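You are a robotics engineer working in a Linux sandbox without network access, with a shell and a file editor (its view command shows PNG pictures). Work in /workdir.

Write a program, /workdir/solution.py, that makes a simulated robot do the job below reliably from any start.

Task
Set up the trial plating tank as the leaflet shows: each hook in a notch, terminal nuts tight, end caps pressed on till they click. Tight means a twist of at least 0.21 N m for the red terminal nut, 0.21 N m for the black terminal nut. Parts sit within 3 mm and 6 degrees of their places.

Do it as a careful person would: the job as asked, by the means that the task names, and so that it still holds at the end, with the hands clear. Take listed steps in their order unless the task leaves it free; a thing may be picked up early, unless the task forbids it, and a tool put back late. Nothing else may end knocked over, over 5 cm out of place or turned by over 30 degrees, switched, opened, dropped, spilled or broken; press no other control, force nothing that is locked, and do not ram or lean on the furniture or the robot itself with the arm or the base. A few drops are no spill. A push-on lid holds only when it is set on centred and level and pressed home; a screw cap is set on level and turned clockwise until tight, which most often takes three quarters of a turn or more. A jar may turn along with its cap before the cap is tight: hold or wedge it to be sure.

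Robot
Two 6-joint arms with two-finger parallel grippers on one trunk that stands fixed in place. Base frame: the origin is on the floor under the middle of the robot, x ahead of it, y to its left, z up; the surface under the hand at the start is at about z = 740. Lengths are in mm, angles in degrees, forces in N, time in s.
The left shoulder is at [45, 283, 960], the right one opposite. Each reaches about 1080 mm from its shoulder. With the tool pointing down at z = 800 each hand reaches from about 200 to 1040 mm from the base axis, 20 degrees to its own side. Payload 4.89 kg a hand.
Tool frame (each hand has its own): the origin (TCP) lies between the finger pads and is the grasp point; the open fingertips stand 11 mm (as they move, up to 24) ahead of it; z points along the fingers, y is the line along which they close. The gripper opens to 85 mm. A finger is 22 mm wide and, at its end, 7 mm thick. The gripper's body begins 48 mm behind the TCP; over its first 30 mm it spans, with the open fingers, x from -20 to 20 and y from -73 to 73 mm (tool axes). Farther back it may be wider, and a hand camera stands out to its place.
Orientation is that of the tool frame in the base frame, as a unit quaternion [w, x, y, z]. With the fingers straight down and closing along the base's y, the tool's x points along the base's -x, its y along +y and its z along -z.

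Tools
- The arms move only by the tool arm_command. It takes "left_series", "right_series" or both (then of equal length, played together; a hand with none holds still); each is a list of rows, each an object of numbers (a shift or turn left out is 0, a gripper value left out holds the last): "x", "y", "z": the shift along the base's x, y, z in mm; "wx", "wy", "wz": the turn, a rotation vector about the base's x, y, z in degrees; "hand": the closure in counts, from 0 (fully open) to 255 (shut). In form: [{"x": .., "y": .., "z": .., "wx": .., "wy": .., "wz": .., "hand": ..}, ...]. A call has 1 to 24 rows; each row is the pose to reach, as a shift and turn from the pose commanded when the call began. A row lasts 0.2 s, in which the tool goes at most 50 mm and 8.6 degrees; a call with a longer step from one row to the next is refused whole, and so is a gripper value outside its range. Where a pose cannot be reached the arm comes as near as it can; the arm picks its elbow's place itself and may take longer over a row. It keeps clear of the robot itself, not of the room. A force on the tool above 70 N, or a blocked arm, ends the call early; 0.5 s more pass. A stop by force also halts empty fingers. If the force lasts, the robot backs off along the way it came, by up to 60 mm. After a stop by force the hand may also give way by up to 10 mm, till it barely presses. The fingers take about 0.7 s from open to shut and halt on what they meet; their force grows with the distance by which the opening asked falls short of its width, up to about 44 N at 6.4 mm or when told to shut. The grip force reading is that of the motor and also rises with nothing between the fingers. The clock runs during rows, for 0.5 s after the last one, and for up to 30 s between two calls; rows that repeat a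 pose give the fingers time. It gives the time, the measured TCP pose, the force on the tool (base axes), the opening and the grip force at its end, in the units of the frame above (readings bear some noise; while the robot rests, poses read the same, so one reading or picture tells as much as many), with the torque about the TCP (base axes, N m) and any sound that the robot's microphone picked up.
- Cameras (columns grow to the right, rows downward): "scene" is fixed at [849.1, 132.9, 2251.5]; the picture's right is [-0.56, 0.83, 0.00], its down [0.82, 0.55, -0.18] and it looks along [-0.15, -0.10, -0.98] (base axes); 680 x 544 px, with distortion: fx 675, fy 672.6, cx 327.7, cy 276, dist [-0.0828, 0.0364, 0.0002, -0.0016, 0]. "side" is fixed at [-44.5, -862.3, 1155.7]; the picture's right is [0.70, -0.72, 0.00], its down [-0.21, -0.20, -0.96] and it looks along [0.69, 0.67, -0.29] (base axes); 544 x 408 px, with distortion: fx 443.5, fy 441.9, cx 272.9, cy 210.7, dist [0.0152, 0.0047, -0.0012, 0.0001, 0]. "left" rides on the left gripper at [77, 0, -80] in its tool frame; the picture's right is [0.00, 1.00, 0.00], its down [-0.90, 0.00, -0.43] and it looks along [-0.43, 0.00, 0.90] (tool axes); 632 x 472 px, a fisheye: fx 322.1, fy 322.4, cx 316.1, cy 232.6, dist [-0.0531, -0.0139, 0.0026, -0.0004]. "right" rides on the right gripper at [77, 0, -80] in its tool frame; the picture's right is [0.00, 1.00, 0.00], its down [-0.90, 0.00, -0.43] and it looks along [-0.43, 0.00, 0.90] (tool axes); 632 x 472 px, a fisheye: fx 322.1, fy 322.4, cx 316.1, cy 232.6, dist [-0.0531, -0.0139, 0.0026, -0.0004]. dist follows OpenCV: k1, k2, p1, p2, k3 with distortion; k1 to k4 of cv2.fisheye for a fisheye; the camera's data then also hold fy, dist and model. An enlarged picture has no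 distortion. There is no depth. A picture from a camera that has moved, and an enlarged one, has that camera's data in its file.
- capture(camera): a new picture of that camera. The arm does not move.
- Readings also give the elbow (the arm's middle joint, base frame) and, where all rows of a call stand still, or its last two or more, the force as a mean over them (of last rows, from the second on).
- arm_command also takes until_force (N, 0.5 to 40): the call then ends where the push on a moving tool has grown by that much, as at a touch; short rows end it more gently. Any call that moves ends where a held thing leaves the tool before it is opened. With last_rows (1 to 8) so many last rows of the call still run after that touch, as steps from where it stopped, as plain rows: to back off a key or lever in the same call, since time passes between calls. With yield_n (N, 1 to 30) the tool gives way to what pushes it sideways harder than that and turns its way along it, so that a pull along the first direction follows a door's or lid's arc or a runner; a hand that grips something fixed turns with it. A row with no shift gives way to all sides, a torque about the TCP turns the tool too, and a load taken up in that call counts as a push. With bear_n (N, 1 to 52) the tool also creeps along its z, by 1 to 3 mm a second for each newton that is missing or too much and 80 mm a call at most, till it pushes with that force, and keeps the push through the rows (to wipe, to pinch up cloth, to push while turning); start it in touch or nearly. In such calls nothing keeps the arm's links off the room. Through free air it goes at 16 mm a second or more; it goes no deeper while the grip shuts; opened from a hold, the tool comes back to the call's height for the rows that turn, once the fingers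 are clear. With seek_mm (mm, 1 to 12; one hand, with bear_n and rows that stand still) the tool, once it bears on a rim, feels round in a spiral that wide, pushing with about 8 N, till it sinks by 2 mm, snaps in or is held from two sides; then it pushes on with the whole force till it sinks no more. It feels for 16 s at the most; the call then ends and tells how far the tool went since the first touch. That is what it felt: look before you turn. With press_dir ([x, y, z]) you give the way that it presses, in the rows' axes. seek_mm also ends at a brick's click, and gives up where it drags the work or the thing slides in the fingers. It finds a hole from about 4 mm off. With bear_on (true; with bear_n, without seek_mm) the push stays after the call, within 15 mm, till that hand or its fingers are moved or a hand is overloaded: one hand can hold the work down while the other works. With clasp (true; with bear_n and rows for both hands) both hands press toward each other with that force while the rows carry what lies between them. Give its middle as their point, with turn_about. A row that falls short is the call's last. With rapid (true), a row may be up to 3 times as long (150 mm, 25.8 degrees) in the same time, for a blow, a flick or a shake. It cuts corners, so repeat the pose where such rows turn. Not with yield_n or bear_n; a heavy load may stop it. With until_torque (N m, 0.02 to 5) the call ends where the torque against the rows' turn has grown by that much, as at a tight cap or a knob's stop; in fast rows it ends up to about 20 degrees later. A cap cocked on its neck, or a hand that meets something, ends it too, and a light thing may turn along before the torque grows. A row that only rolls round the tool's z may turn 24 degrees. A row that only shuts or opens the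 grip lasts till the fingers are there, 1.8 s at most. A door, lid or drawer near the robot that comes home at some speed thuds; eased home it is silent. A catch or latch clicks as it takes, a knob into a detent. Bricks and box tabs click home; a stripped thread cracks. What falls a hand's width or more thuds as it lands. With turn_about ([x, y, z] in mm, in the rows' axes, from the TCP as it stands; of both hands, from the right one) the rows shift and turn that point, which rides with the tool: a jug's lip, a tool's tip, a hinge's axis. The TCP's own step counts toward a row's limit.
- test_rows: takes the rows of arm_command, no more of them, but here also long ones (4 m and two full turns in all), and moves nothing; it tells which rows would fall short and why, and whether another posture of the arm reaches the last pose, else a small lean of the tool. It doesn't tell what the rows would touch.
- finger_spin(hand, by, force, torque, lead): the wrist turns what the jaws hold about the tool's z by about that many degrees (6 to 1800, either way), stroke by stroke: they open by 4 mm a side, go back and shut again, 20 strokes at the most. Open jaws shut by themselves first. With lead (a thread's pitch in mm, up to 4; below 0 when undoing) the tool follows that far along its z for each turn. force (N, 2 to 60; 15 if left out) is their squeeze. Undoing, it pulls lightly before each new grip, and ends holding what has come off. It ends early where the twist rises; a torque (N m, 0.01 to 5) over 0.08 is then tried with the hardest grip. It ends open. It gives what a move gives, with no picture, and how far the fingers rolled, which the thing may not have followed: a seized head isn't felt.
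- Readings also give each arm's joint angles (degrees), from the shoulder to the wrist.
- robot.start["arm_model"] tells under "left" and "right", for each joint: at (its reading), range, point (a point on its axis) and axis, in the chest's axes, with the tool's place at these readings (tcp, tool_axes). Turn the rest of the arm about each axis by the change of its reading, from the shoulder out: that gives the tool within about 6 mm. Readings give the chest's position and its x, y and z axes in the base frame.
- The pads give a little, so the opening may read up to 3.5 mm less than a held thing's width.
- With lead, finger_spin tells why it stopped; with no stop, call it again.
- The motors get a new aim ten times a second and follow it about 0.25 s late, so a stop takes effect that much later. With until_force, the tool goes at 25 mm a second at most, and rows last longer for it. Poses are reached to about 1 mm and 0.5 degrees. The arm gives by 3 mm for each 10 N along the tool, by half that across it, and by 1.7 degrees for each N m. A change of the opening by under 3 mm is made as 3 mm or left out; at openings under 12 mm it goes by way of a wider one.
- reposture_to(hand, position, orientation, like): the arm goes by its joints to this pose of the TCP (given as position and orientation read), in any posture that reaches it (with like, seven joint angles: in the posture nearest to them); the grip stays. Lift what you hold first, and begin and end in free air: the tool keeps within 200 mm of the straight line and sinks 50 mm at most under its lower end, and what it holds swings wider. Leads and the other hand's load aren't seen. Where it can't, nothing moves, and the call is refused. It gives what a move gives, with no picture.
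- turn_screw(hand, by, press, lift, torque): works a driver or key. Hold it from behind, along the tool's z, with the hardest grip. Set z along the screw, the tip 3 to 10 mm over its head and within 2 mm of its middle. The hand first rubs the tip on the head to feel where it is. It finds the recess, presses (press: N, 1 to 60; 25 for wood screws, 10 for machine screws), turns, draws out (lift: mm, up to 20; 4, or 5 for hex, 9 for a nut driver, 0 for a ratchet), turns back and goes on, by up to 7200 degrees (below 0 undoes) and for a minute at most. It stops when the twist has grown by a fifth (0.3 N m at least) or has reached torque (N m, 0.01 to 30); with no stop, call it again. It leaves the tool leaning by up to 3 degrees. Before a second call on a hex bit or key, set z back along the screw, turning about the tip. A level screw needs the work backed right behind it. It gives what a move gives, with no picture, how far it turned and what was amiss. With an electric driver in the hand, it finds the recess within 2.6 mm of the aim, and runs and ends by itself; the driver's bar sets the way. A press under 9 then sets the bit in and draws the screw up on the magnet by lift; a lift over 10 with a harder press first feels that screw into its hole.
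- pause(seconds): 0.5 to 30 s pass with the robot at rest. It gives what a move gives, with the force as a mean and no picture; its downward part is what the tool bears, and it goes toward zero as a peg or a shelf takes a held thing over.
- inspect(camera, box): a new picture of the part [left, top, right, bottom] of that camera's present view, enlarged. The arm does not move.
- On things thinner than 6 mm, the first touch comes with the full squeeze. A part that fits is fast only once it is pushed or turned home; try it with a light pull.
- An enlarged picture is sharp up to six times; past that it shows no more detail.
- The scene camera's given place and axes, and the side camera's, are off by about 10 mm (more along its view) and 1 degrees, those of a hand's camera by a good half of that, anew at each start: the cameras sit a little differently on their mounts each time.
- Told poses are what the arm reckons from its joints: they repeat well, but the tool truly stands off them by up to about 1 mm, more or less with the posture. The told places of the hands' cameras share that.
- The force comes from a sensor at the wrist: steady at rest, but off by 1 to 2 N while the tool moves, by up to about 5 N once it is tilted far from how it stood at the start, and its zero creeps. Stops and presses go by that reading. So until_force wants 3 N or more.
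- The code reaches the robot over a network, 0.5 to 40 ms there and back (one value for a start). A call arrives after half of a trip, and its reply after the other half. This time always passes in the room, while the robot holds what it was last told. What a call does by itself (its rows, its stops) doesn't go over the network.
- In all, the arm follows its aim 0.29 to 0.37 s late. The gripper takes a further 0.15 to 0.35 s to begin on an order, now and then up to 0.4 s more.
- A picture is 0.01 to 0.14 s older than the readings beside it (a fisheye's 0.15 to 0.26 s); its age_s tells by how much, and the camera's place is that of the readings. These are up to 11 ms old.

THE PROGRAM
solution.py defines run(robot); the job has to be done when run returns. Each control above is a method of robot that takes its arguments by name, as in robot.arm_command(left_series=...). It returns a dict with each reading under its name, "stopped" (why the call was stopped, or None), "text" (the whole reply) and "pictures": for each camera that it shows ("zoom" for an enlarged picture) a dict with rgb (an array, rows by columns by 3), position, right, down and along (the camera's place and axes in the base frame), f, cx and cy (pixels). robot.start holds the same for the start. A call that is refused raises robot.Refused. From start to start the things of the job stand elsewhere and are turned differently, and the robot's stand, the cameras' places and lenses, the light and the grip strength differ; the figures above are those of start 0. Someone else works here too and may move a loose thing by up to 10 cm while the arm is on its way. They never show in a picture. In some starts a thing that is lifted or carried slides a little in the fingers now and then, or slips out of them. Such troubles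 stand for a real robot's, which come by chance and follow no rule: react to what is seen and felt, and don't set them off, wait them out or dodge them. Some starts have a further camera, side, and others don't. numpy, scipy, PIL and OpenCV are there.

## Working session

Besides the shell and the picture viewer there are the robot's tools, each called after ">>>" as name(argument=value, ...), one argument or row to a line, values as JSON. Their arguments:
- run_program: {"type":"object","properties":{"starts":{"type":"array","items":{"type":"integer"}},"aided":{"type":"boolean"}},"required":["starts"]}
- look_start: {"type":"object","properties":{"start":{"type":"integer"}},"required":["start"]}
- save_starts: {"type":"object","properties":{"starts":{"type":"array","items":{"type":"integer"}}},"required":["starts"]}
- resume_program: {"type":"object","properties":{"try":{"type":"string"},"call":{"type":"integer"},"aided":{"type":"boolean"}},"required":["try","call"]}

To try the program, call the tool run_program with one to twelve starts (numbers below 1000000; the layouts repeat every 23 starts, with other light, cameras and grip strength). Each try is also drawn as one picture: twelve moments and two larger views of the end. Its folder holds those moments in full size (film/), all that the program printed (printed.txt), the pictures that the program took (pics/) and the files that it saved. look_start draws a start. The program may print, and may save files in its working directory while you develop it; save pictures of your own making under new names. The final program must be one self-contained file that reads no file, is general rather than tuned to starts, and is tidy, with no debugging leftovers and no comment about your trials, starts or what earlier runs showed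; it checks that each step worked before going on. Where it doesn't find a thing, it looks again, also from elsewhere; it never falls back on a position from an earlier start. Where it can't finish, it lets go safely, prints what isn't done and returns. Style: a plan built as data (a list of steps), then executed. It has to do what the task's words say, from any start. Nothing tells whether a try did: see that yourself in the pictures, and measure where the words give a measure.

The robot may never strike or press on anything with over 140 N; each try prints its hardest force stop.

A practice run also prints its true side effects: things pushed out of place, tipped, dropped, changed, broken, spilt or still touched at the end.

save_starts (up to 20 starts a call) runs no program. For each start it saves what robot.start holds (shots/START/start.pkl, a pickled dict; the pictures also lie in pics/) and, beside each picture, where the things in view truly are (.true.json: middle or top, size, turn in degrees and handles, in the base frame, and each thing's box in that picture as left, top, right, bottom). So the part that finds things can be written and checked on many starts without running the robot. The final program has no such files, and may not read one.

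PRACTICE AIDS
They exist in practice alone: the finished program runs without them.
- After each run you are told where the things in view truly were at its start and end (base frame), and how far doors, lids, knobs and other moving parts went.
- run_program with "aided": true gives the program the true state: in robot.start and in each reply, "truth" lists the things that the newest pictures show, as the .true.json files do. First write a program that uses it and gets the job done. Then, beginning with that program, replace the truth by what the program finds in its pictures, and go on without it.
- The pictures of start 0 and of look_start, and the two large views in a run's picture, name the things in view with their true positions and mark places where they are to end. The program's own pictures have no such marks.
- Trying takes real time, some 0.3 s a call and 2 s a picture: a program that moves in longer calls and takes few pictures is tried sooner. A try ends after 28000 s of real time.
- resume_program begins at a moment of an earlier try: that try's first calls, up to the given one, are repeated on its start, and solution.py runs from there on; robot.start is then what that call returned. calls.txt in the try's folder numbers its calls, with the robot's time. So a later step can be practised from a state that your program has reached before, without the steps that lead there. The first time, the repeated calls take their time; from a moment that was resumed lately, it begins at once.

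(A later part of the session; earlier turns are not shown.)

>>> run_program(
  starts=[123,124,125,126,127,128,129,130,131,132,143,144],
)

```text
start 123: the program ran to its end; ended at 2429 s after 994 calls; force stops 0; side effects: none; picture: runs/034_start123/film.png
truly, at the start (base frame, mm): trial tank middle [560.0, -61.0, 811.0], turned -94.0 degrees; anode bar middle [685.0, 128.0, 761.0], turned 0.0 degrees; nickel anode middle [744.0, -199.0, 745.0], turned 68.0 degrees; nickel anode middle [522.0, -436.0, 745.0], turned -99.0 degrees; cathode bar middle [798.0, 262.0, 747.0], turned -7.0 degrees; brass test panel middle [728.0, -568.0, 744.0], turned -14.0 degrees; brass test panel middle [789.0, -77.0, 744.0], turned 63.0 degrees; brass test panel middle [433.0, -307.0, 744.0], turned -123.0 degrees; anode bar middle [644.0, 168.0, 761.0], turned 177.0 degrees; nickel anode middle [618.0, -471.0, 745.0], turned 112.0 degrees; nickel anode middle [851.0, -379.0, 754.0], turned -148.0 degrees; immersion heater middle [705.0, 339.0, 820.0], turned -80.0 degrees; stem thermometer middle [432.0, 390.0, 796.0], turned 52.0 degrees; air pipe middle [648.0, 329.0, 817.0], turned -80.0 degrees; red terminal nut middle [621.0, -292.0, 751.0], turned 67.0 degrees; end cap middle [488.0, -238.0, 749.0], turned 97.0 degrees
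truly, at the end (base frame, mm): trial tank middle [560.0, -61.0, 811.0], turned -94.0 degrees; anode bar middle [585.0, -63.0, 870.0], turned 86.0 degrees; nickel anode middle [582.0, -103.0, 828.0], turned -94.0 degrees; nickel anode middle [481.0, -95.0, 828.0], turned -94.0 degrees; cathode bar middle [535.0, -60.0, 870.0], turned 86.0 degrees; brass test panel middle [530.0, -120.0, 828.0], turned -93.0 degrees; brass test panel middle [539.0, -1.0, 828.0], turned -94.0 degrees; brass test panel middle [535.0, -59.0, 828.0], turned -94.0 degrees; anode bar middle [485.0, -55.0, 870.0], turned -94.0 degrees; nickel anode middle [488.0, -15.0, 828.0], turned -94.0 degrees; nickel anode middle [588.0, -22.0, 828.0], turned -94.0 degrees; immersion heater middle [643.0, 3.0, 833.0], turned 86.0 degrees; stem thermometer middle [638.0, -67.0, 822.0], turned 101.0 degrees; air pipe middle [633.0, -136.0, 830.0], turned -172.0 degrees; red terminal nut middle [576.0, -188.0, 884.0], turned 38.0 degrees; end cap middle [594.0, 62.0, 882.0], turned 167.0 degrees
The tank is set up.
1963 139 994 210

start 124: the program ran to its end; ended at 2463 s after 1059 calls; force stops 0; side effects: none; picture: runs/034_start124/film.png
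truly, at the start (base frame, mm): trial tank middle [620.0, -13.0, 811.0], turned -88.0 degrees; anode bar middle [631.0, 183.0, 761.0], turned 0.0 degrees; nickel anode middle [456.0, -191.0, 745.0], turned 161.0 degrees; nickel anode middle [786.0, 5.0, 795.0], turned 102.0 degrees; cathode bar middle [696.0, 277.0, 761.0], turned 6.0 degrees; brass test panel middle [673.0, -478.0, 744.0], turned 91.0 degrees; brass test panel middle [432.0, -370.0, 744.0], turned -17.0 degrees; brass test panel middle [449.0, -91.0, 744.0], turned 124.0 degrees; anode bar middle [631.0, 225.0, 761.0], turned 0.0 degrees; nickel anode middle [819.0, -287.0, 745.0], turned 72.0 degrees; nickel anode middle [830.0, -406.0, 745.0], turned 52.0 degrees; immersion heater middle [698.0, 377.0, 820.0], turned -91.0 degrees; stem thermometer middle [781.0, 424.0, 754.0], turned 112.0 degrees; air pipe middle [640.0, 377.0, 817.0], turned -91.0 degrees; red terminal nut middle [375.0, -140.0, 751.0], turned 174.0 degrees; end cap middle [467.0, -4.0, 749.0], turned -135.0 degrees
truly, at the end (base frame, mm): trial tank middle [619.0, -13.0, 811.0], turned -88.0 degrees; anode bar middle [645.0, -12.0, 870.0], turned -88.0 degrees; nickel anode middle [545.0, -56.0, 828.0], turned -88.0 degrees; nickel anode middle [544.0, 25.0, 828.0], turned -90.0 degrees; cathode bar middle [595.0, -14.0, 870.0], turned -89.0 degrees; brass test panel middle [596.0, -73.0, 828.0], turned -89.0 degrees; brass test panel middle [593.0, 47.0, 828.0], turned -89.0 degrees; brass test panel middle [594.0, -15.0, 828.0], turned -88.0 degrees; anode bar middle [545.0, -15.0, 870.0], turned -89.0 degrees; nickel anode middle [647.0, -53.0, 828.0], turned -88.0 degrees; nickel anode middle [644.0, 28.0, 828.0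], turned -87.0 degrees; immersion heater middle [696.0, 59.0, 833.0], turned -88.0 degrees; stem thermometer middle [698.0, -11.0, 822.0], turned -177.0 degrees; air pipe middle [700.0, -81.0, 830.0], turned -84.0 degrees; red terminal nut middle [648.0, -137.0, 884.0], turned 80.0 degrees; end cap middle [641.0, 113.0, 882.0], turned -14.0 degrees
The tank is set up.
1974 140 1059 233

start 125: the program ran to its end; ended at 3518 s after 1645 calls; force stops 0; side effects: none; picture: runs/034_start125/film.png
truly, at the start (base frame, mm): trial tank middle [628.0, -142.0, 811.0], turned 9.0 degrees; anode bar middle [764.0, 34.0, 761.0], turned 0.0 degrees; nickel anode middle [822.0, -599.0, 797.0], turned -180.0 degrees; nickel anode middle [854.0, -391.0, 750.0], turned -106.0 degrees; cathode bar middle [837.0, 124.0, 761.0], turned 6.0 degrees; brass test panel middle [790.0, -294.0, 744.0], turned -103.0 degrees; brass test panel middle [727.0, -415.0, 747.0], turned -64.0 degrees; brass test panel middle [919.0, -481.0, 744.0], turned 117.0 degrees; anode bar middle [764.0, 76.0, 761.0], turned 0.0 degrees; nickel anode middle [590.0, -481.0, 745.0], turned 64.0 degrees; nickel anode middle [754.0, -460.0, 750.0], turned 96.0 degrees; immersion heater middle [879.0, 221.0, 820.0], turned -90.0 degrees; stem thermometer middle [913.0, 301.0, 750.0], turned 160.0 degrees; air pipe middle [821.0, 221.0, 817.0], turned -90.0 degrees; red terminal nut middle [888.0, -118.0, 751.0], turned 2.0 degrees; end cap middle [858.0, -223.0, 749.0], turned 76.0 degrees
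truly, at the end (base frame, mm): trial tank middle [629.0, -142.0, 811.0], turned 9.0 degrees; anode bar middle [625.0, -117.0, 870.0], turned 9.0 degrees; nickel anode middle [680.0, -210.0, 828.0], turned 9.0 degrees; nickel anode middle [585.0, -124.0, 828.0], turned 9.0 degrees; cathode bar middle [632.0, -166.0, 870.0], turned 9.0 degrees; brass test panel middle [691.0, -157.0, 828.0], turned 9.0 degrees; brass test panel middle [632.0, -166.0, 828.0], turned 9.0 degrees; brass test panel middle [573.0, -176.0, 828.0], turned 9.0 degrees; anode bar middle [641.0, -216.0, 870.0], turned 9.0 degrees; nickel anode middle [601.0, -223.0, 828.0], turned 9.0 degrees; nickel anode middle [664.0, -111.0, 828.0], turned 9.0 degrees; immersion heater middle [547.0, -75.0, 833.0], turned -174.0 degrees; stem thermometer middle [616.0, -64.0, 822.0], turned 73.0 degrees; air pipe middle [686.0, -53.0, 830.0], turned -78.0 degrees; red terminal nut middle [749.0, -98.0, 884.0], turned -146.0 degrees; end cap middle [501.0, -136.0, 882.0], turned 72.0 degrees
The tank is set up.
2517 189 1645 376

start 126: the program ran to its end; ended at 3054 s after 1349 calls; force stops 0; side effects: none; picture: runs/034_start126/film.png
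truly, at the start (base frame, mm): trial tank middle [687.0, -103.0, 811.0], turned -2.0 degrees; anode bar middle [679.0, 68.0, 761.0], turned 1.0 degrees; nickel anode middle [701.0, -263.0, 745.0], turned -68.0 degrees; nickel anode middle [525.0, -265.0, 745.0], turned -93.0 degrees; cathode bar middle [677.0, 152.0, 761.0], turned 1.0 degrees; brass test panel middle [752.0, -343.0, 750.0], turned -90.0 degrees; brass test panel middle [654.0, -470.0, 744.0], turned 179.0 degrees; brass test panel middle [875.0, -521.0, 744.0], turned 31.0 degrees; anode bar middle [678.0, 110.0, 761.0], turned 1.0 degrees; nickel anode middle [798.0, -546.0, 750.0], turned -149.0 degrees; nickel anode middle [865.0, -393.0, 745.0], turned 43.0 degrees; immersion heater middle [773.0, 277.0, 820.0], turned -88.0 degrees; stem thermometer middle [664.0, 347.0, 750.0], turned 86.0 degrees; air pipe middle [715.0, 276.0, 817.0], turned -88.0 degrees; red terminal nut middle [476.0, -104.0, 751.0], turned 8.0 degrees; end cap middle [776.0, -271.0, 749.0], turned -5.0 degrees
truly, at the end (base frame, mm): trial tank middle [687.0, -103.0, 811.0], turned -2.0 degrees; anode bar middle [687.0, -78.0, 870.0], turned 177.0 degrees; nickel anode middle [644.0, -175.0, 828.0], turned -2.0 degrees; nickel anode middle [725.0, -180.0, 828.0], turned -3.0 degrees; cathode bar middle [686.0, -127.0, 870.0], turned 178.0 degrees; brass test panel middle [687.0, -126.0, 828.0], turned -4.0 degrees; brass test panel middle [746.0, -130.0, 828.0], turned -3.0 degrees; brass test panel middle [627.0, -124.0, 828.0], turned 0.0 degrees; anode bar middle [684.0, -177.0, 870.0], turned 178.0 degrees; nickel anode middle [647.0, -76.0, 828.0], turned -2.0 degrees; nickel anode middle [727.0, -80.0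, 828.0], turned -3.0 degrees; immersion heater middle [620.0, -21.0, 833.0], turned -3.0 degrees; stem thermometer middle [690.0, -24.0, 822.0], turned 137.0 degrees; air pipe middle [760.0, -27.0, 830.0], turned -90.0 degrees; red terminal nut middle [813.0, -83.0, 884.0], turned -31.0 degrees; end cap middle [811.0, -133.0, 882.0], turned -44.0 degrees
The tank is set up.
2299 166 1349 304

start 127: the program ran to its end; ended at 2594 s after 1715 calls; force stops 0; side effects: none; picture: runs/034_start127/film.png
truly, at the start (base frame, mm): trial tank middle [552.0, 12.0, 811.0], turned 169.0 degrees; anode bar middle [740.0, 181.0, 761.0], turned 1.0 degrees; nickel anode middle [794.0, -483.0, 745.0], turned 62.0 degrees; nickel anode middle [787.0, -368.0, 753.0], turned -175.0 degrees; cathode bar middle [715.0, 272.0, 761.0], turned 176.0 degrees; brass test panel middle [692.0, -190.0, 744.0], turned 175.0 degrees; brass test panel middle [832.0, -306.0, 759.0], turned -95.0 degrees; brass test panel middle [559.0, -443.0, 744.0], turned -38.0 degrees; anode bar middle [739.0, 223.0, 761.0], turned 1.0 degrees; nickel anode middle [848.0, -212.0, 750.0], turned -42.0 degrees; nickel anode middle [877.0, -439.0, 745.0], turned 27.0 degrees; immersion heater middle [856.0, 369.0, 820.0], turned -84.0 degrees; stem thermometer middle [899.0, 393.0, 808.0], turned -90.0 degrees; air pipe middle [799.0, 363.0, 817.0], turned -84.0 degrees; red terminal nut middle [855.0, -41.0, 751.0], turned 132.0 degrees; end cap middle [649.0, -265.0, 749.0], turned 145.0 degrees
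truly, at the end (base frame, mm): trial tank middle [552.0, 12.0, 811.0], turned 169.0 degrees; anode bar middle [740.0, 181.0, 761.0], turned 1.0 degrees; nickel anode middle [794.0, -483.0, 745.0], turned 62.0 degrees; nickel anode middle [787.0, -368.0, 753.0], turned -175.0 degrees; cathode bar middle [715.0, 272.0, 761.0], turned 176.0 degrees; brass test panel middle [692.0, -190.0, 744.0], turned 175.0 degrees; brass test panel middle [832.0, -306.0, 759.0], turned -95.0 degrees; brass test panel middle [559.0, -443.0, 744.0], turned -38.0 degrees; anode bar middle [739.0, 223.0, 761.0], turned 1.0 degrees; nickel anode middle [848.0, -212.0, 750.0], turned -42.0 degrees; nickel anode middle [877.0, -439.0, 745.0], turned 27.0 degrees; immersion heater middle [607.0, -79.0, 833.0], turned 170.0 degrees; stem thermometer middle [1059.0, 595.0, 752.0], turned -90.0 degrees; air pipe middle [799.0, 363.0, 817.0], turned -84.0 degrees; red terminal nut middle [855.0, -41.0, 751.0], turned 132.0 degrees; end cap middle [649.0, -265.0, 749.0], turned 145.0 degrees
Stopped early: no further thermometer was found.
Not done: thermometer in its hole, air pipe in its hole, front anode bar, cathode bar, back anode bar, front red nut, black nut, back red nut, front end cap, middle end cap, back end cap, panel at -60 mm, panel at 0 mm, panel at 60 mm, front anode at -40 mm, front anode at 40 mm, back anode at -40 mm, back anode at 40 mm.
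2003 371 1715 547

start 128: the program ran to its end; ended at 3304 s after 1558 calls; force stops 0; side effects: none; picture: runs/034_start128/film.png
truly, at the start (base frame, mm): trial tank middle [740.0, -165.0, 811.0], turned -93.0 degrees; anode bar middle [774.0, 38.0, 761.0], turned -8.0 degrees; nickel anode middle [875.0, -545.0, 748.0], turned 127.0 degrees; nickel anode middle [569.0, -425.0, 745.0], turned -153.0 degrees; cathode bar middle [785.0, 121.0, 761.0], turned -8.0 degrees; brass test panel middle [663.0, -520.0, 744.0], turned 167.0 degrees; brass test panel middle [507.0, -348.0, 761.0], turned 99.0 degrees; brass test panel middle [862.0, -363.0, 744.0], turned -140.0 degrees; anode bar middle [779.0, 79.0, 761.0], turned -8.0 degrees; nickel anode middle [966.0, -572.0, 745.0], turned 60.0 degrees; nickel anode middle [658.0, -393.0, 745.0], turned -124.0 degrees; immersion heater middle [856.0, 224.0, 820.0], turned -94.0 degrees; stem thermometer middle [709.0, 268.0, 755.0], turned 29.0 degrees; air pipe middle [798.0, 228.0, 817.0], turned -94.0 degrees; red terminal nut middle [589.0, -209.0, 751.0], turned 49.0 degrees; end cap middle [540.0, -343.0, 749.0], turned 111.0 degrees
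truly, at the end (base frame, mm): trial tank middle [739.0, -165.0, 811.0], turned -93.0 degrees; anode bar middle [765.0, -167.0, 870.0], turned -93.0 degrees; nickel anode middle [763.0, -207.0, 828.0], turned -93.0 degrees; nickel anode middle [667.0, -121.0, 828.0], turned -93.0 degrees; cathode bar middle [716.0, -163.0, 870.0], turned -93.0 degrees; brass test panel middle [716.0, -164.0, 828.0], turned -94.0 degrees; brass test panel middle [712.0, -223.0, 828.0], turned -92.0 degrees; brass test panel middle [719.0, -105.0, 828.0], turned -93.0 degrees; anode bar middle [665.0, -161.0, 870.0], turned 87.0 degrees; nickel anode middle [767.0, -126.0, 828.0], turned -93.0 degrees; nickel anode middle [663.0, -202.0, 828.0], turned -93.0 degrees; immersion heater middle [822.0, -99.0, 833.0], turned -95.0 degrees; stem thermometer middle [818.0, -169.0, 822.0], turned 175.0 degrees; air pipe middle [815.0, -240.0, 830.0], turned -38.0 degrees; red terminal nut middle [758.0, -291.0, 884.0], turned -57.0 degrees; end cap middle [672.0, -37.0, 882.0], turned 153.0 degrees
The tank is set up.
2513 246 1558 352

start 129: the program ran to its end; ended at 2451 s after 1039 calls; force stops 0; side effects: none; picture: runs/034_start129/film.png
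truly, at the start (base frame, mm): trial tank middle [699.0, -19.0, 811.0], turned -84.0 degrees; anode bar middle [707.0, 179.0, 761.0], turned 1.0 degrees; nickel anode middle [680.0, -271.0, 748.0], turned -37.0 degrees; nickel anode middle [529.0, -174.0, 745.0], turned 103.0 degrees; cathode bar middle [648.0, 428.0, 747.0], turned 178.0 degrees; brass test panel middle [898.0, -275.0, 744.0], turned 81.0 degrees; brass test panel middle [808.0, -455.0, 744.0], turned -21.0 degrees; brass test panel middle [600.0, -450.0, 744.0], turned -114.0 degrees; anode bar middle [706.0, 221.0, 761.0], turned 1.0 degrees; nickel anode middle [524.0, -383.0, 745.0], turned -32.0 degrees; nickel anode middle [893.0, -369.0, 745.0], turned 80.0 degrees; immersion heater middle [745.0, 335.0, 820.0], turned -93.0 degrees; stem thermometer middle [906.0, 434.0, 796.0], turned 56.0 degrees; air pipe middle [687.0, 338.0, 817.0], turned -93.0 degrees; red terminal nut middle [501.0, -109.0, 751.0], turned -50.0 degrees; end cap middle [547.0, -112.0, 749.0], turned 75.0 degrees
truly, at the end (base frame, mm): trial tank middle [699.0, -19.0, 811.0], turned -84.0 degrees; anode bar middle [725.0, -16.0, 870.0], turned -83.0 degrees; nickel anode middle [729.0, -56.0, 828.0], turned -82.0 degrees; nickel anode middle [620.0, 12.0, 828.0], turned -85.0 degrees; cathode bar middle [675.0, -22.0, 870.0], turned 96.0 degrees; brass test panel middle [682.0, -82.0, 828.0], turned -83.0 degrees; brass test panel middle [675.0, -23.0, 828.0], turned -83.0 degrees; brass test panel middle [669.0, 37.0, 828.0], turned -83.0 degrees; anode bar middle [625.0, -27.0, 870.0], turned -84.0 degrees; nickel anode middle [629.0, -68.0, 828.0], turned -84.0 degrees; nickel anode middle [721.0, 24.0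, 828.0], turned -83.0 degrees; immersion heater middle [770.0, 60.0, 833.0], turned 96.0 degrees; stem thermometer middle [778.0, -10.0, 822.0], turned 90.0 degrees; air pipe middle [785.0, -80.0, 830.0], turned -23.0 degrees; red terminal nut middle [639.0, -151.0, 884.0], turned -147.0 degrees; end cap middle [711.0, 108.0, 882.0], turned 140.0 degrees
The tank is set up.
1987 146 1039 220

start 130: the program ran to its end; ended at 2720 s after 1206 calls; force stops 0; side effects: none; picture: runs/034_start130/film.png
truly, at the start (base frame, mm): trial tank middle [691.0, 46.0, 811.0], turned 180.0 degrees; anode bar middle [503.0, 159.0, 747.0], turned 91.0 degrees; nickel anode middle [666.0, -373.0, 750.0], turned 154.0 degrees; nickel anode middle [873.0, -355.0, 745.0], turned 58.0 degrees; cathode bar middle [684.0, 458.0, 747.0], turned -180.0 degrees; brass test panel middle [799.0, -278.0, 747.0], turned 109.0 degrees; brass test panel middle [817.0, -137.0, 744.0], turned 176.0 degrees; brass test panel middle [751.0, -211.0, 750.0], turned -98.0 degrees; anode bar middle [691.0, 255.0, 761.0], turned -3.0 degrees; nickel anode middle [496.0, -259.0, 745.0], turned 21.0 degrees; nickel anode middle [842.0, -211.0, 793.0], turned 134.0 degrees; immersion heater middle [767.0, 381.0, 820.0], turned -94.0 degrees; stem thermometer middle [664.0, 306.0, 750.0], turned -135.0 degrees; air pipe middle [709.0, 385.0, 817.0], turned -94.0 degrees; red terminal nut middle [563.0, -116.0, 751.0], turned -39.0 degrees; end cap middle [625.0, -176.0, 749.0], turned 91.0 degrees
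truly, at the end (base frame, mm): trial tank middle [691.0, 46.0, 811.0], turned -180.0 degrees; anode bar middle [691.0, 20.0, 870.0], turned 0.0 degrees; nickel anode middle [651.0, 21.0, 828.0], turned -179.0 degrees; nickel anode middle [731.0, 21.0, 828.0], turned -178.0 degrees; cathode bar middle [691.0, 70.0, 870.0], turned 180.0 degrees; brass test panel middle [690.0, 71.0, 828.0], turned -179.0 degrees; brass test panel middle [751.0, 71.0, 828.0], turned -178.0 degrees; brass test panel middle [630.0, 71.0, 828.0], turned -180.0 degrees; anode bar middle [691.0, 120.0, 870.0], turned 0.0 degrees; nickel anode middle [650.0, 120.0, 828.0], turned 180.0 degrees; nickel anode middle [731.0, 120.0, 828.0], turned 179.0 degrees; immersion heater middle [761.0, -33.0, 833.0], turned 179.0 degrees; stem thermometer middle [691.0, -33.0, 822.0], turned 160.0 degrees; air pipe middle [621.0, -33.0, 830.0], turned 94.0 degrees; red terminal nut middle [566.0, 20.0, 884.0], turned 11.0 degrees; end cap middle [816.0, 21.0, 882.0], turned -112.0 degrees
The tank is set up.
2162 156 1206 266

start 131: the program ran to its end; ended at 3031 s after 1427 calls; force stops 0; side effects: none; picture: runs/034_start131/film.png
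truly, at the start (base frame, mm): trial tank middle [692.0, -27.0, 811.0], turned -88.0 degrees; anode bar middle [504.0, 16.0, 747.0], turned 78.0 degrees; nickel anode middle [826.0, -219.0, 745.0], turned 157.0 degrees; nickel anode middle [682.0, -457.0, 745.0], turned -145.0 degrees; cathode bar middle [589.0, 313.0, 747.0], turned 1.0 degrees; brass test panel middle [852.0, -287.0, 744.0], turned 116.0 degrees; brass test panel middle [720.0, -334.0, 806.0], turned -62.0 degrees; brass test panel middle [440.0, -347.0, 744.0], turned -72.0 degrees; anode bar middle [513.0, 195.0, 756.0], turned -180.0 degrees; nickel anode middle [639.0, -318.0, 745.0], turned 2.0 degrees; nickel anode middle [875.0, -424.0, 745.0], turned 88.0 degrees; immersion heater middle [763.0, 404.0, 820.0], turned -76.0 degrees; stem thermometer middle [584.0, 475.0, 796.0], turned -76.0 degrees; air pipe middle [707.0, 389.0, 817.0], turned -76.0 degrees; red terminal nut middle [422.0, -116.0, 751.0], turned -100.0 degrees; end cap middle [459.0, -206.0, 749.0], turned -82.0 degrees
truly, at the end (base frame, mm): trial tank middle [691.0, -27.0, 811.0], turned -88.0 degrees; anode bar middle [717.0, -26.0, 870.0], turned 91.0 degrees; nickel anode middle [615.0, 11.0, 828.0], turned -88.0 degrees; nickel anode middle [718.0, -67.0, 828.0], turned -88.0 degrees; cathode bar middle [667.0, -27.0, 870.0], turned -88.0 degrees; brass test panel middle [668.0, -87.0, 828.0], turned -89.0 degrees; brass test panel middle [665.0, 33.0, 828.0], turned -88.0 degrees; brass test panel middle [667.0, -28.0, 828.0], turned -88.0 degrees; anode bar middle [616.0, -29.0, 870.0], turned -88.0 degrees; nickel anode middle [716.0, 14.0, 828.0], turned -88.0 degrees; nickel anode middle [618.0,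 -70.0, 828.0], turned -89.0 degrees; immersion heater middle [768.0, 45.0, 833.0], turned -89.0 degrees; stem thermometer middle [770.0, -25.0, 822.0], turned -133.0 degrees; air pipe middle [772.0, -95.0, 830.0], turned 118.0 degrees; red terminal nut middle [621.0, -154.0, 884.0], turned 156.0 degrees; end cap middle [671.0, -153.0, 882.0], turned 11.0 degrees
The tank is set up.
2287 183 1427 331

start 132: the program ran to its end; ended at 2609 s after 1114 calls; force stops 0; side effects: none; picture: runs/034_start132/film.png
truly, at the start (base frame, mm): trial tank middle [625.0, 30.0, 811.0], turned -90.0 degrees; anode bar middle [601.0, 222.0, 761.0], turned -1.0 degrees; nickel anode middle [420.0, -239.0, 745.0], turned -90.0 degrees; nickel anode middle [494.0, -59.0, 795.0], turned 114.0 degrees; cathode bar middle [603.0, 305.0, 761.0], turned -2.0 degrees; brass test panel middle [791.0, -181.0, 796.0], turned 98.0 degrees; brass test panel middle [752.0, 39.0, 794.0], turned -89.0 degrees; brass test panel middle [575.0, -221.0, 750.0], turned 97.0 degrees; anode bar middle [602.0, 264.0, 761.0], turned -1.0 degrees; nickel anode middle [770.0, -102.0, 745.0], turned 25.0 degrees; nickel anode middle [633.0, -348.0, 753.0], turned -40.0 degrees; immersion heater middle [679.0, 430.0, 820.0], turned -101.0 degrees; stem thermometer middle [692.0, 357.0, 750.0], turned 44.0 degrees; air pipe middle [622.0, 441.0, 817.0], turned -101.0 degrees; red terminal nut middle [382.0, -96.0, 751.0], turned -177.0 degrees; end cap middle [410.0, 76.0, 749.0], turned -35.0 degrees
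truly, at the end (base frame, mm): trial tank middle [624.0, 30.0, 811.0], turned -90.0 degrees; anode bar middle [649.0, 29.0, 870.0], turned -90.0 degrees; nickel anode middle [549.0, 69.0, 828.0], turned -90.0 degrees; nickel anode middle [550.0, -10.0, 828.0], turned -90.0 degrees; cathode bar middle [600.0, 30.0, 870.0], turned -90.0 degrees; brass test panel middle [600.0, 90.0, 828.0], turned -90.0 degrees; brass test panel middle [600.0, -30.0, 828.0], turned -90.0 degrees; brass test panel middle [600.0, 30.0, 828.0], turned -90.0 degrees; anode bar middle [550.0, 30.0, 870.0], turned -90.0 degrees; nickel anode middle [649.0, 70.0, 828.0], turned -89.0 degrees; nickel anode middle [649.0, -12.0, 828.0], turned -90.0 degrees; immersion heater middle [703.0, 100.0, 833.0], turned -90.0 degrees; stem thermometer middle [703.0, 30.0, 822.0], turned -13.0 degrees; air pipe middle [703.0, -40.0, 830.0], turned -84.0 degrees; red terminal nut middle [550.0, -95.0, 884.0], turned 80.0 degrees; end cap middle [600.0, -95.0, 882.0], turned 55.0 degrees
The tank is set up.
2100 181 1114 239

start 143: the program ran to its end; ended at 2726 s after 1199 calls; force stops 0; side effects: none; picture: runs/034_start143/film.png
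truly, at the start (base frame, mm): trial tank middle [626.0, -68.0, 811.0], turned -91.0 degrees; anode bar middle [461.0, -3.0, 747.0], turned 96.0 degrees; nickel anode middle [800.0, -487.0, 745.0], turned 12.0 degrees; nickel anode middle [724.0, -545.0, 745.0], turned 68.0 degrees; cathode bar middle [676.0, 218.0, 761.0], turned -4.0 degrees; brass test panel middle [382.0, -375.0, 744.0], turned -47.0 degrees; brass test panel middle [598.0, -306.0, 747.0], turned -167.0 degrees; brass test panel middle [810.0, -323.0, 744.0], turned 100.0 degrees; anode bar middle [673.0, 176.0, 761.0], turned -4.0 degrees; nickel anode middle [559.0, -372.0, 745.0], turned -179.0 degrees; nickel anode middle [444.0, -260.0, 745.0], turned -164.0 degrees; immersion heater middle [659.0, 329.0, 820.0], turned -101.0 degrees; stem thermometer middle [776.0, 315.0, 750.0], turned 32.0 degrees; air pipe middle [602.0, 340.0, 817.0], turned -101.0 degrees; red terminal nut middle [463.0, -194.0, 751.0], turned 93.0 degrees; end cap middle [388.0, -177.0, 749.0], turned 74.0 degrees
truly, at the end (base frame, mm): trial tank middle [626.0, -68.0, 811.0], turned -91.0 degrees; anode bar middle [652.0, -68.0, 870.0], turned -91.0 degrees; nickel anode middle [552.0, -28.0, 828.0], turned -91.0 degrees; nickel anode middle [653.0, -28.0, 828.0], turned -91.0 degrees; cathode bar middle [601.0, -67.0, 870.0], turned 89.0 degrees; brass test panel middle [601.0, -7.0, 828.0], turned -90.0 degrees; brass test panel middle [602.0, -68.0, 828.0], turned -91.0 degrees; brass test panel middle [600.0, -127.0, 828.0], turned -91.0 degrees; anode bar middle [552.0, -68.0, 870.0], turned 89.0 degrees; nickel anode middle [651.0, -109.0, 828.0], turned -90.0 degrees; nickel anode middle [551.0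, -108.0, 828.0], turned -91.0 degrees; immersion heater middle [706.0, 0.0, 833.0], turned -92.0 degrees; stem thermometer middle [705.0, -69.0, 822.0], turned -38.0 degrees; air pipe middle [704.0, -139.0, 830.0], turned -88.0 degrees; red terminal nut middle [550.0, -192.0, 884.0], turned 69.0 degrees; end cap middle [653.0, 56.0, 882.0], turned 176.0 degrees
The tank is set up.
2235 174 1199 268

start 144: the program ran to its end; ended at 4190 s after 2121 calls; force stops 0; side effects: none; picture: runs/034_start144/film.png
truly, at the start (base frame, mm): trial tank middle [825.0, 30.0, 811.0], turned -90.0 degrees; anode bar middle [851.0, 237.0, 761.0], turned 6.0 degrees; nickel anode middle [1048.0, -312.0, 745.0], turned 72.0 degrees; nickel anode middle [650.0, -37.0, 745.0], turned -112.0 degrees; cathode bar middle [843.0, 320.0, 761.0], turned 6.0 degrees; brass test panel middle [970.0, -71.0, 744.0], turned -19.0 degrees; brass test panel middle [1005.0, -412.0, 761.0], turned 74.0 degrees; brass test panel middle [744.0, -191.0, 744.0], turned -160.0 degrees; anode bar middle [847.0, 279.0, 761.0], turned 6.0 degrees; nickel anode middle [769.0, -327.0, 745.0], turned -20.0 degrees; nickel anode middle [939.0, -406.0, 798.0], turned -139.0 degrees; immersion heater middle [916.0, 431.0, 820.0], turned -80.0 degrees; stem thermometer middle [804.0, 475.0, 796.0], turned 62.0 degrees; air pipe middle [859.0, 420.0, 817.0], turned -80.0 degrees; red terminal nut middle [631.0, 84.0, 751.0], turned 78.0 degrees; end cap middle [671.0, -151.0, 749.0], turned 176.0 degrees
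truly, at the end (base frame, mm): trial tank middle [824.0, 30.0, 811.0], turned -90.0 degrees; anode bar middle [850.0, 30.0, 870.0], turned 90.0 degrees; nickel anode middle [849.0, 71.0, 828.0], turned -90.0 degrees; nickel anode middle [750.0, -11.0, 828.0], turned -90.0 degrees; cathode bar middle [800.0, 30.0, 870.0], turned -90.0 degrees; brass test panel middle [800.0, 89.0, 828.0], turned -89.0 degrees; brass test panel middle [800.0, -31.0, 828.0], turned -90.0 degrees; brass test panel middle [800.0, 29.0, 828.0], turned -90.0 degrees; anode bar middle [750.0, 30.0, 870.0], turned -90.0 degrees; nickel anode middle [750.0, 69.0, 828.0], turned -90.0 degrees; nickel anode middle [849.0, -11.0, 828.0], turned -90.0 degrees; immersion heater middle [903.0, 100.0, 833.0], turned -89.0 degrees; stem thermometer middle [903.0, 30.0, 822.0], turned -31.0 degrees; air pipe middle [903.0, -40.0, 830.0], turned 11.0 degrees; red terminal nut middle [750.0, -95.0, 884.0], turned -33.0 degrees; end cap middle [800.0, -95.0, 882.0], turned 29.0 degrees
The tank is set up.
3259 738 2121 539
```

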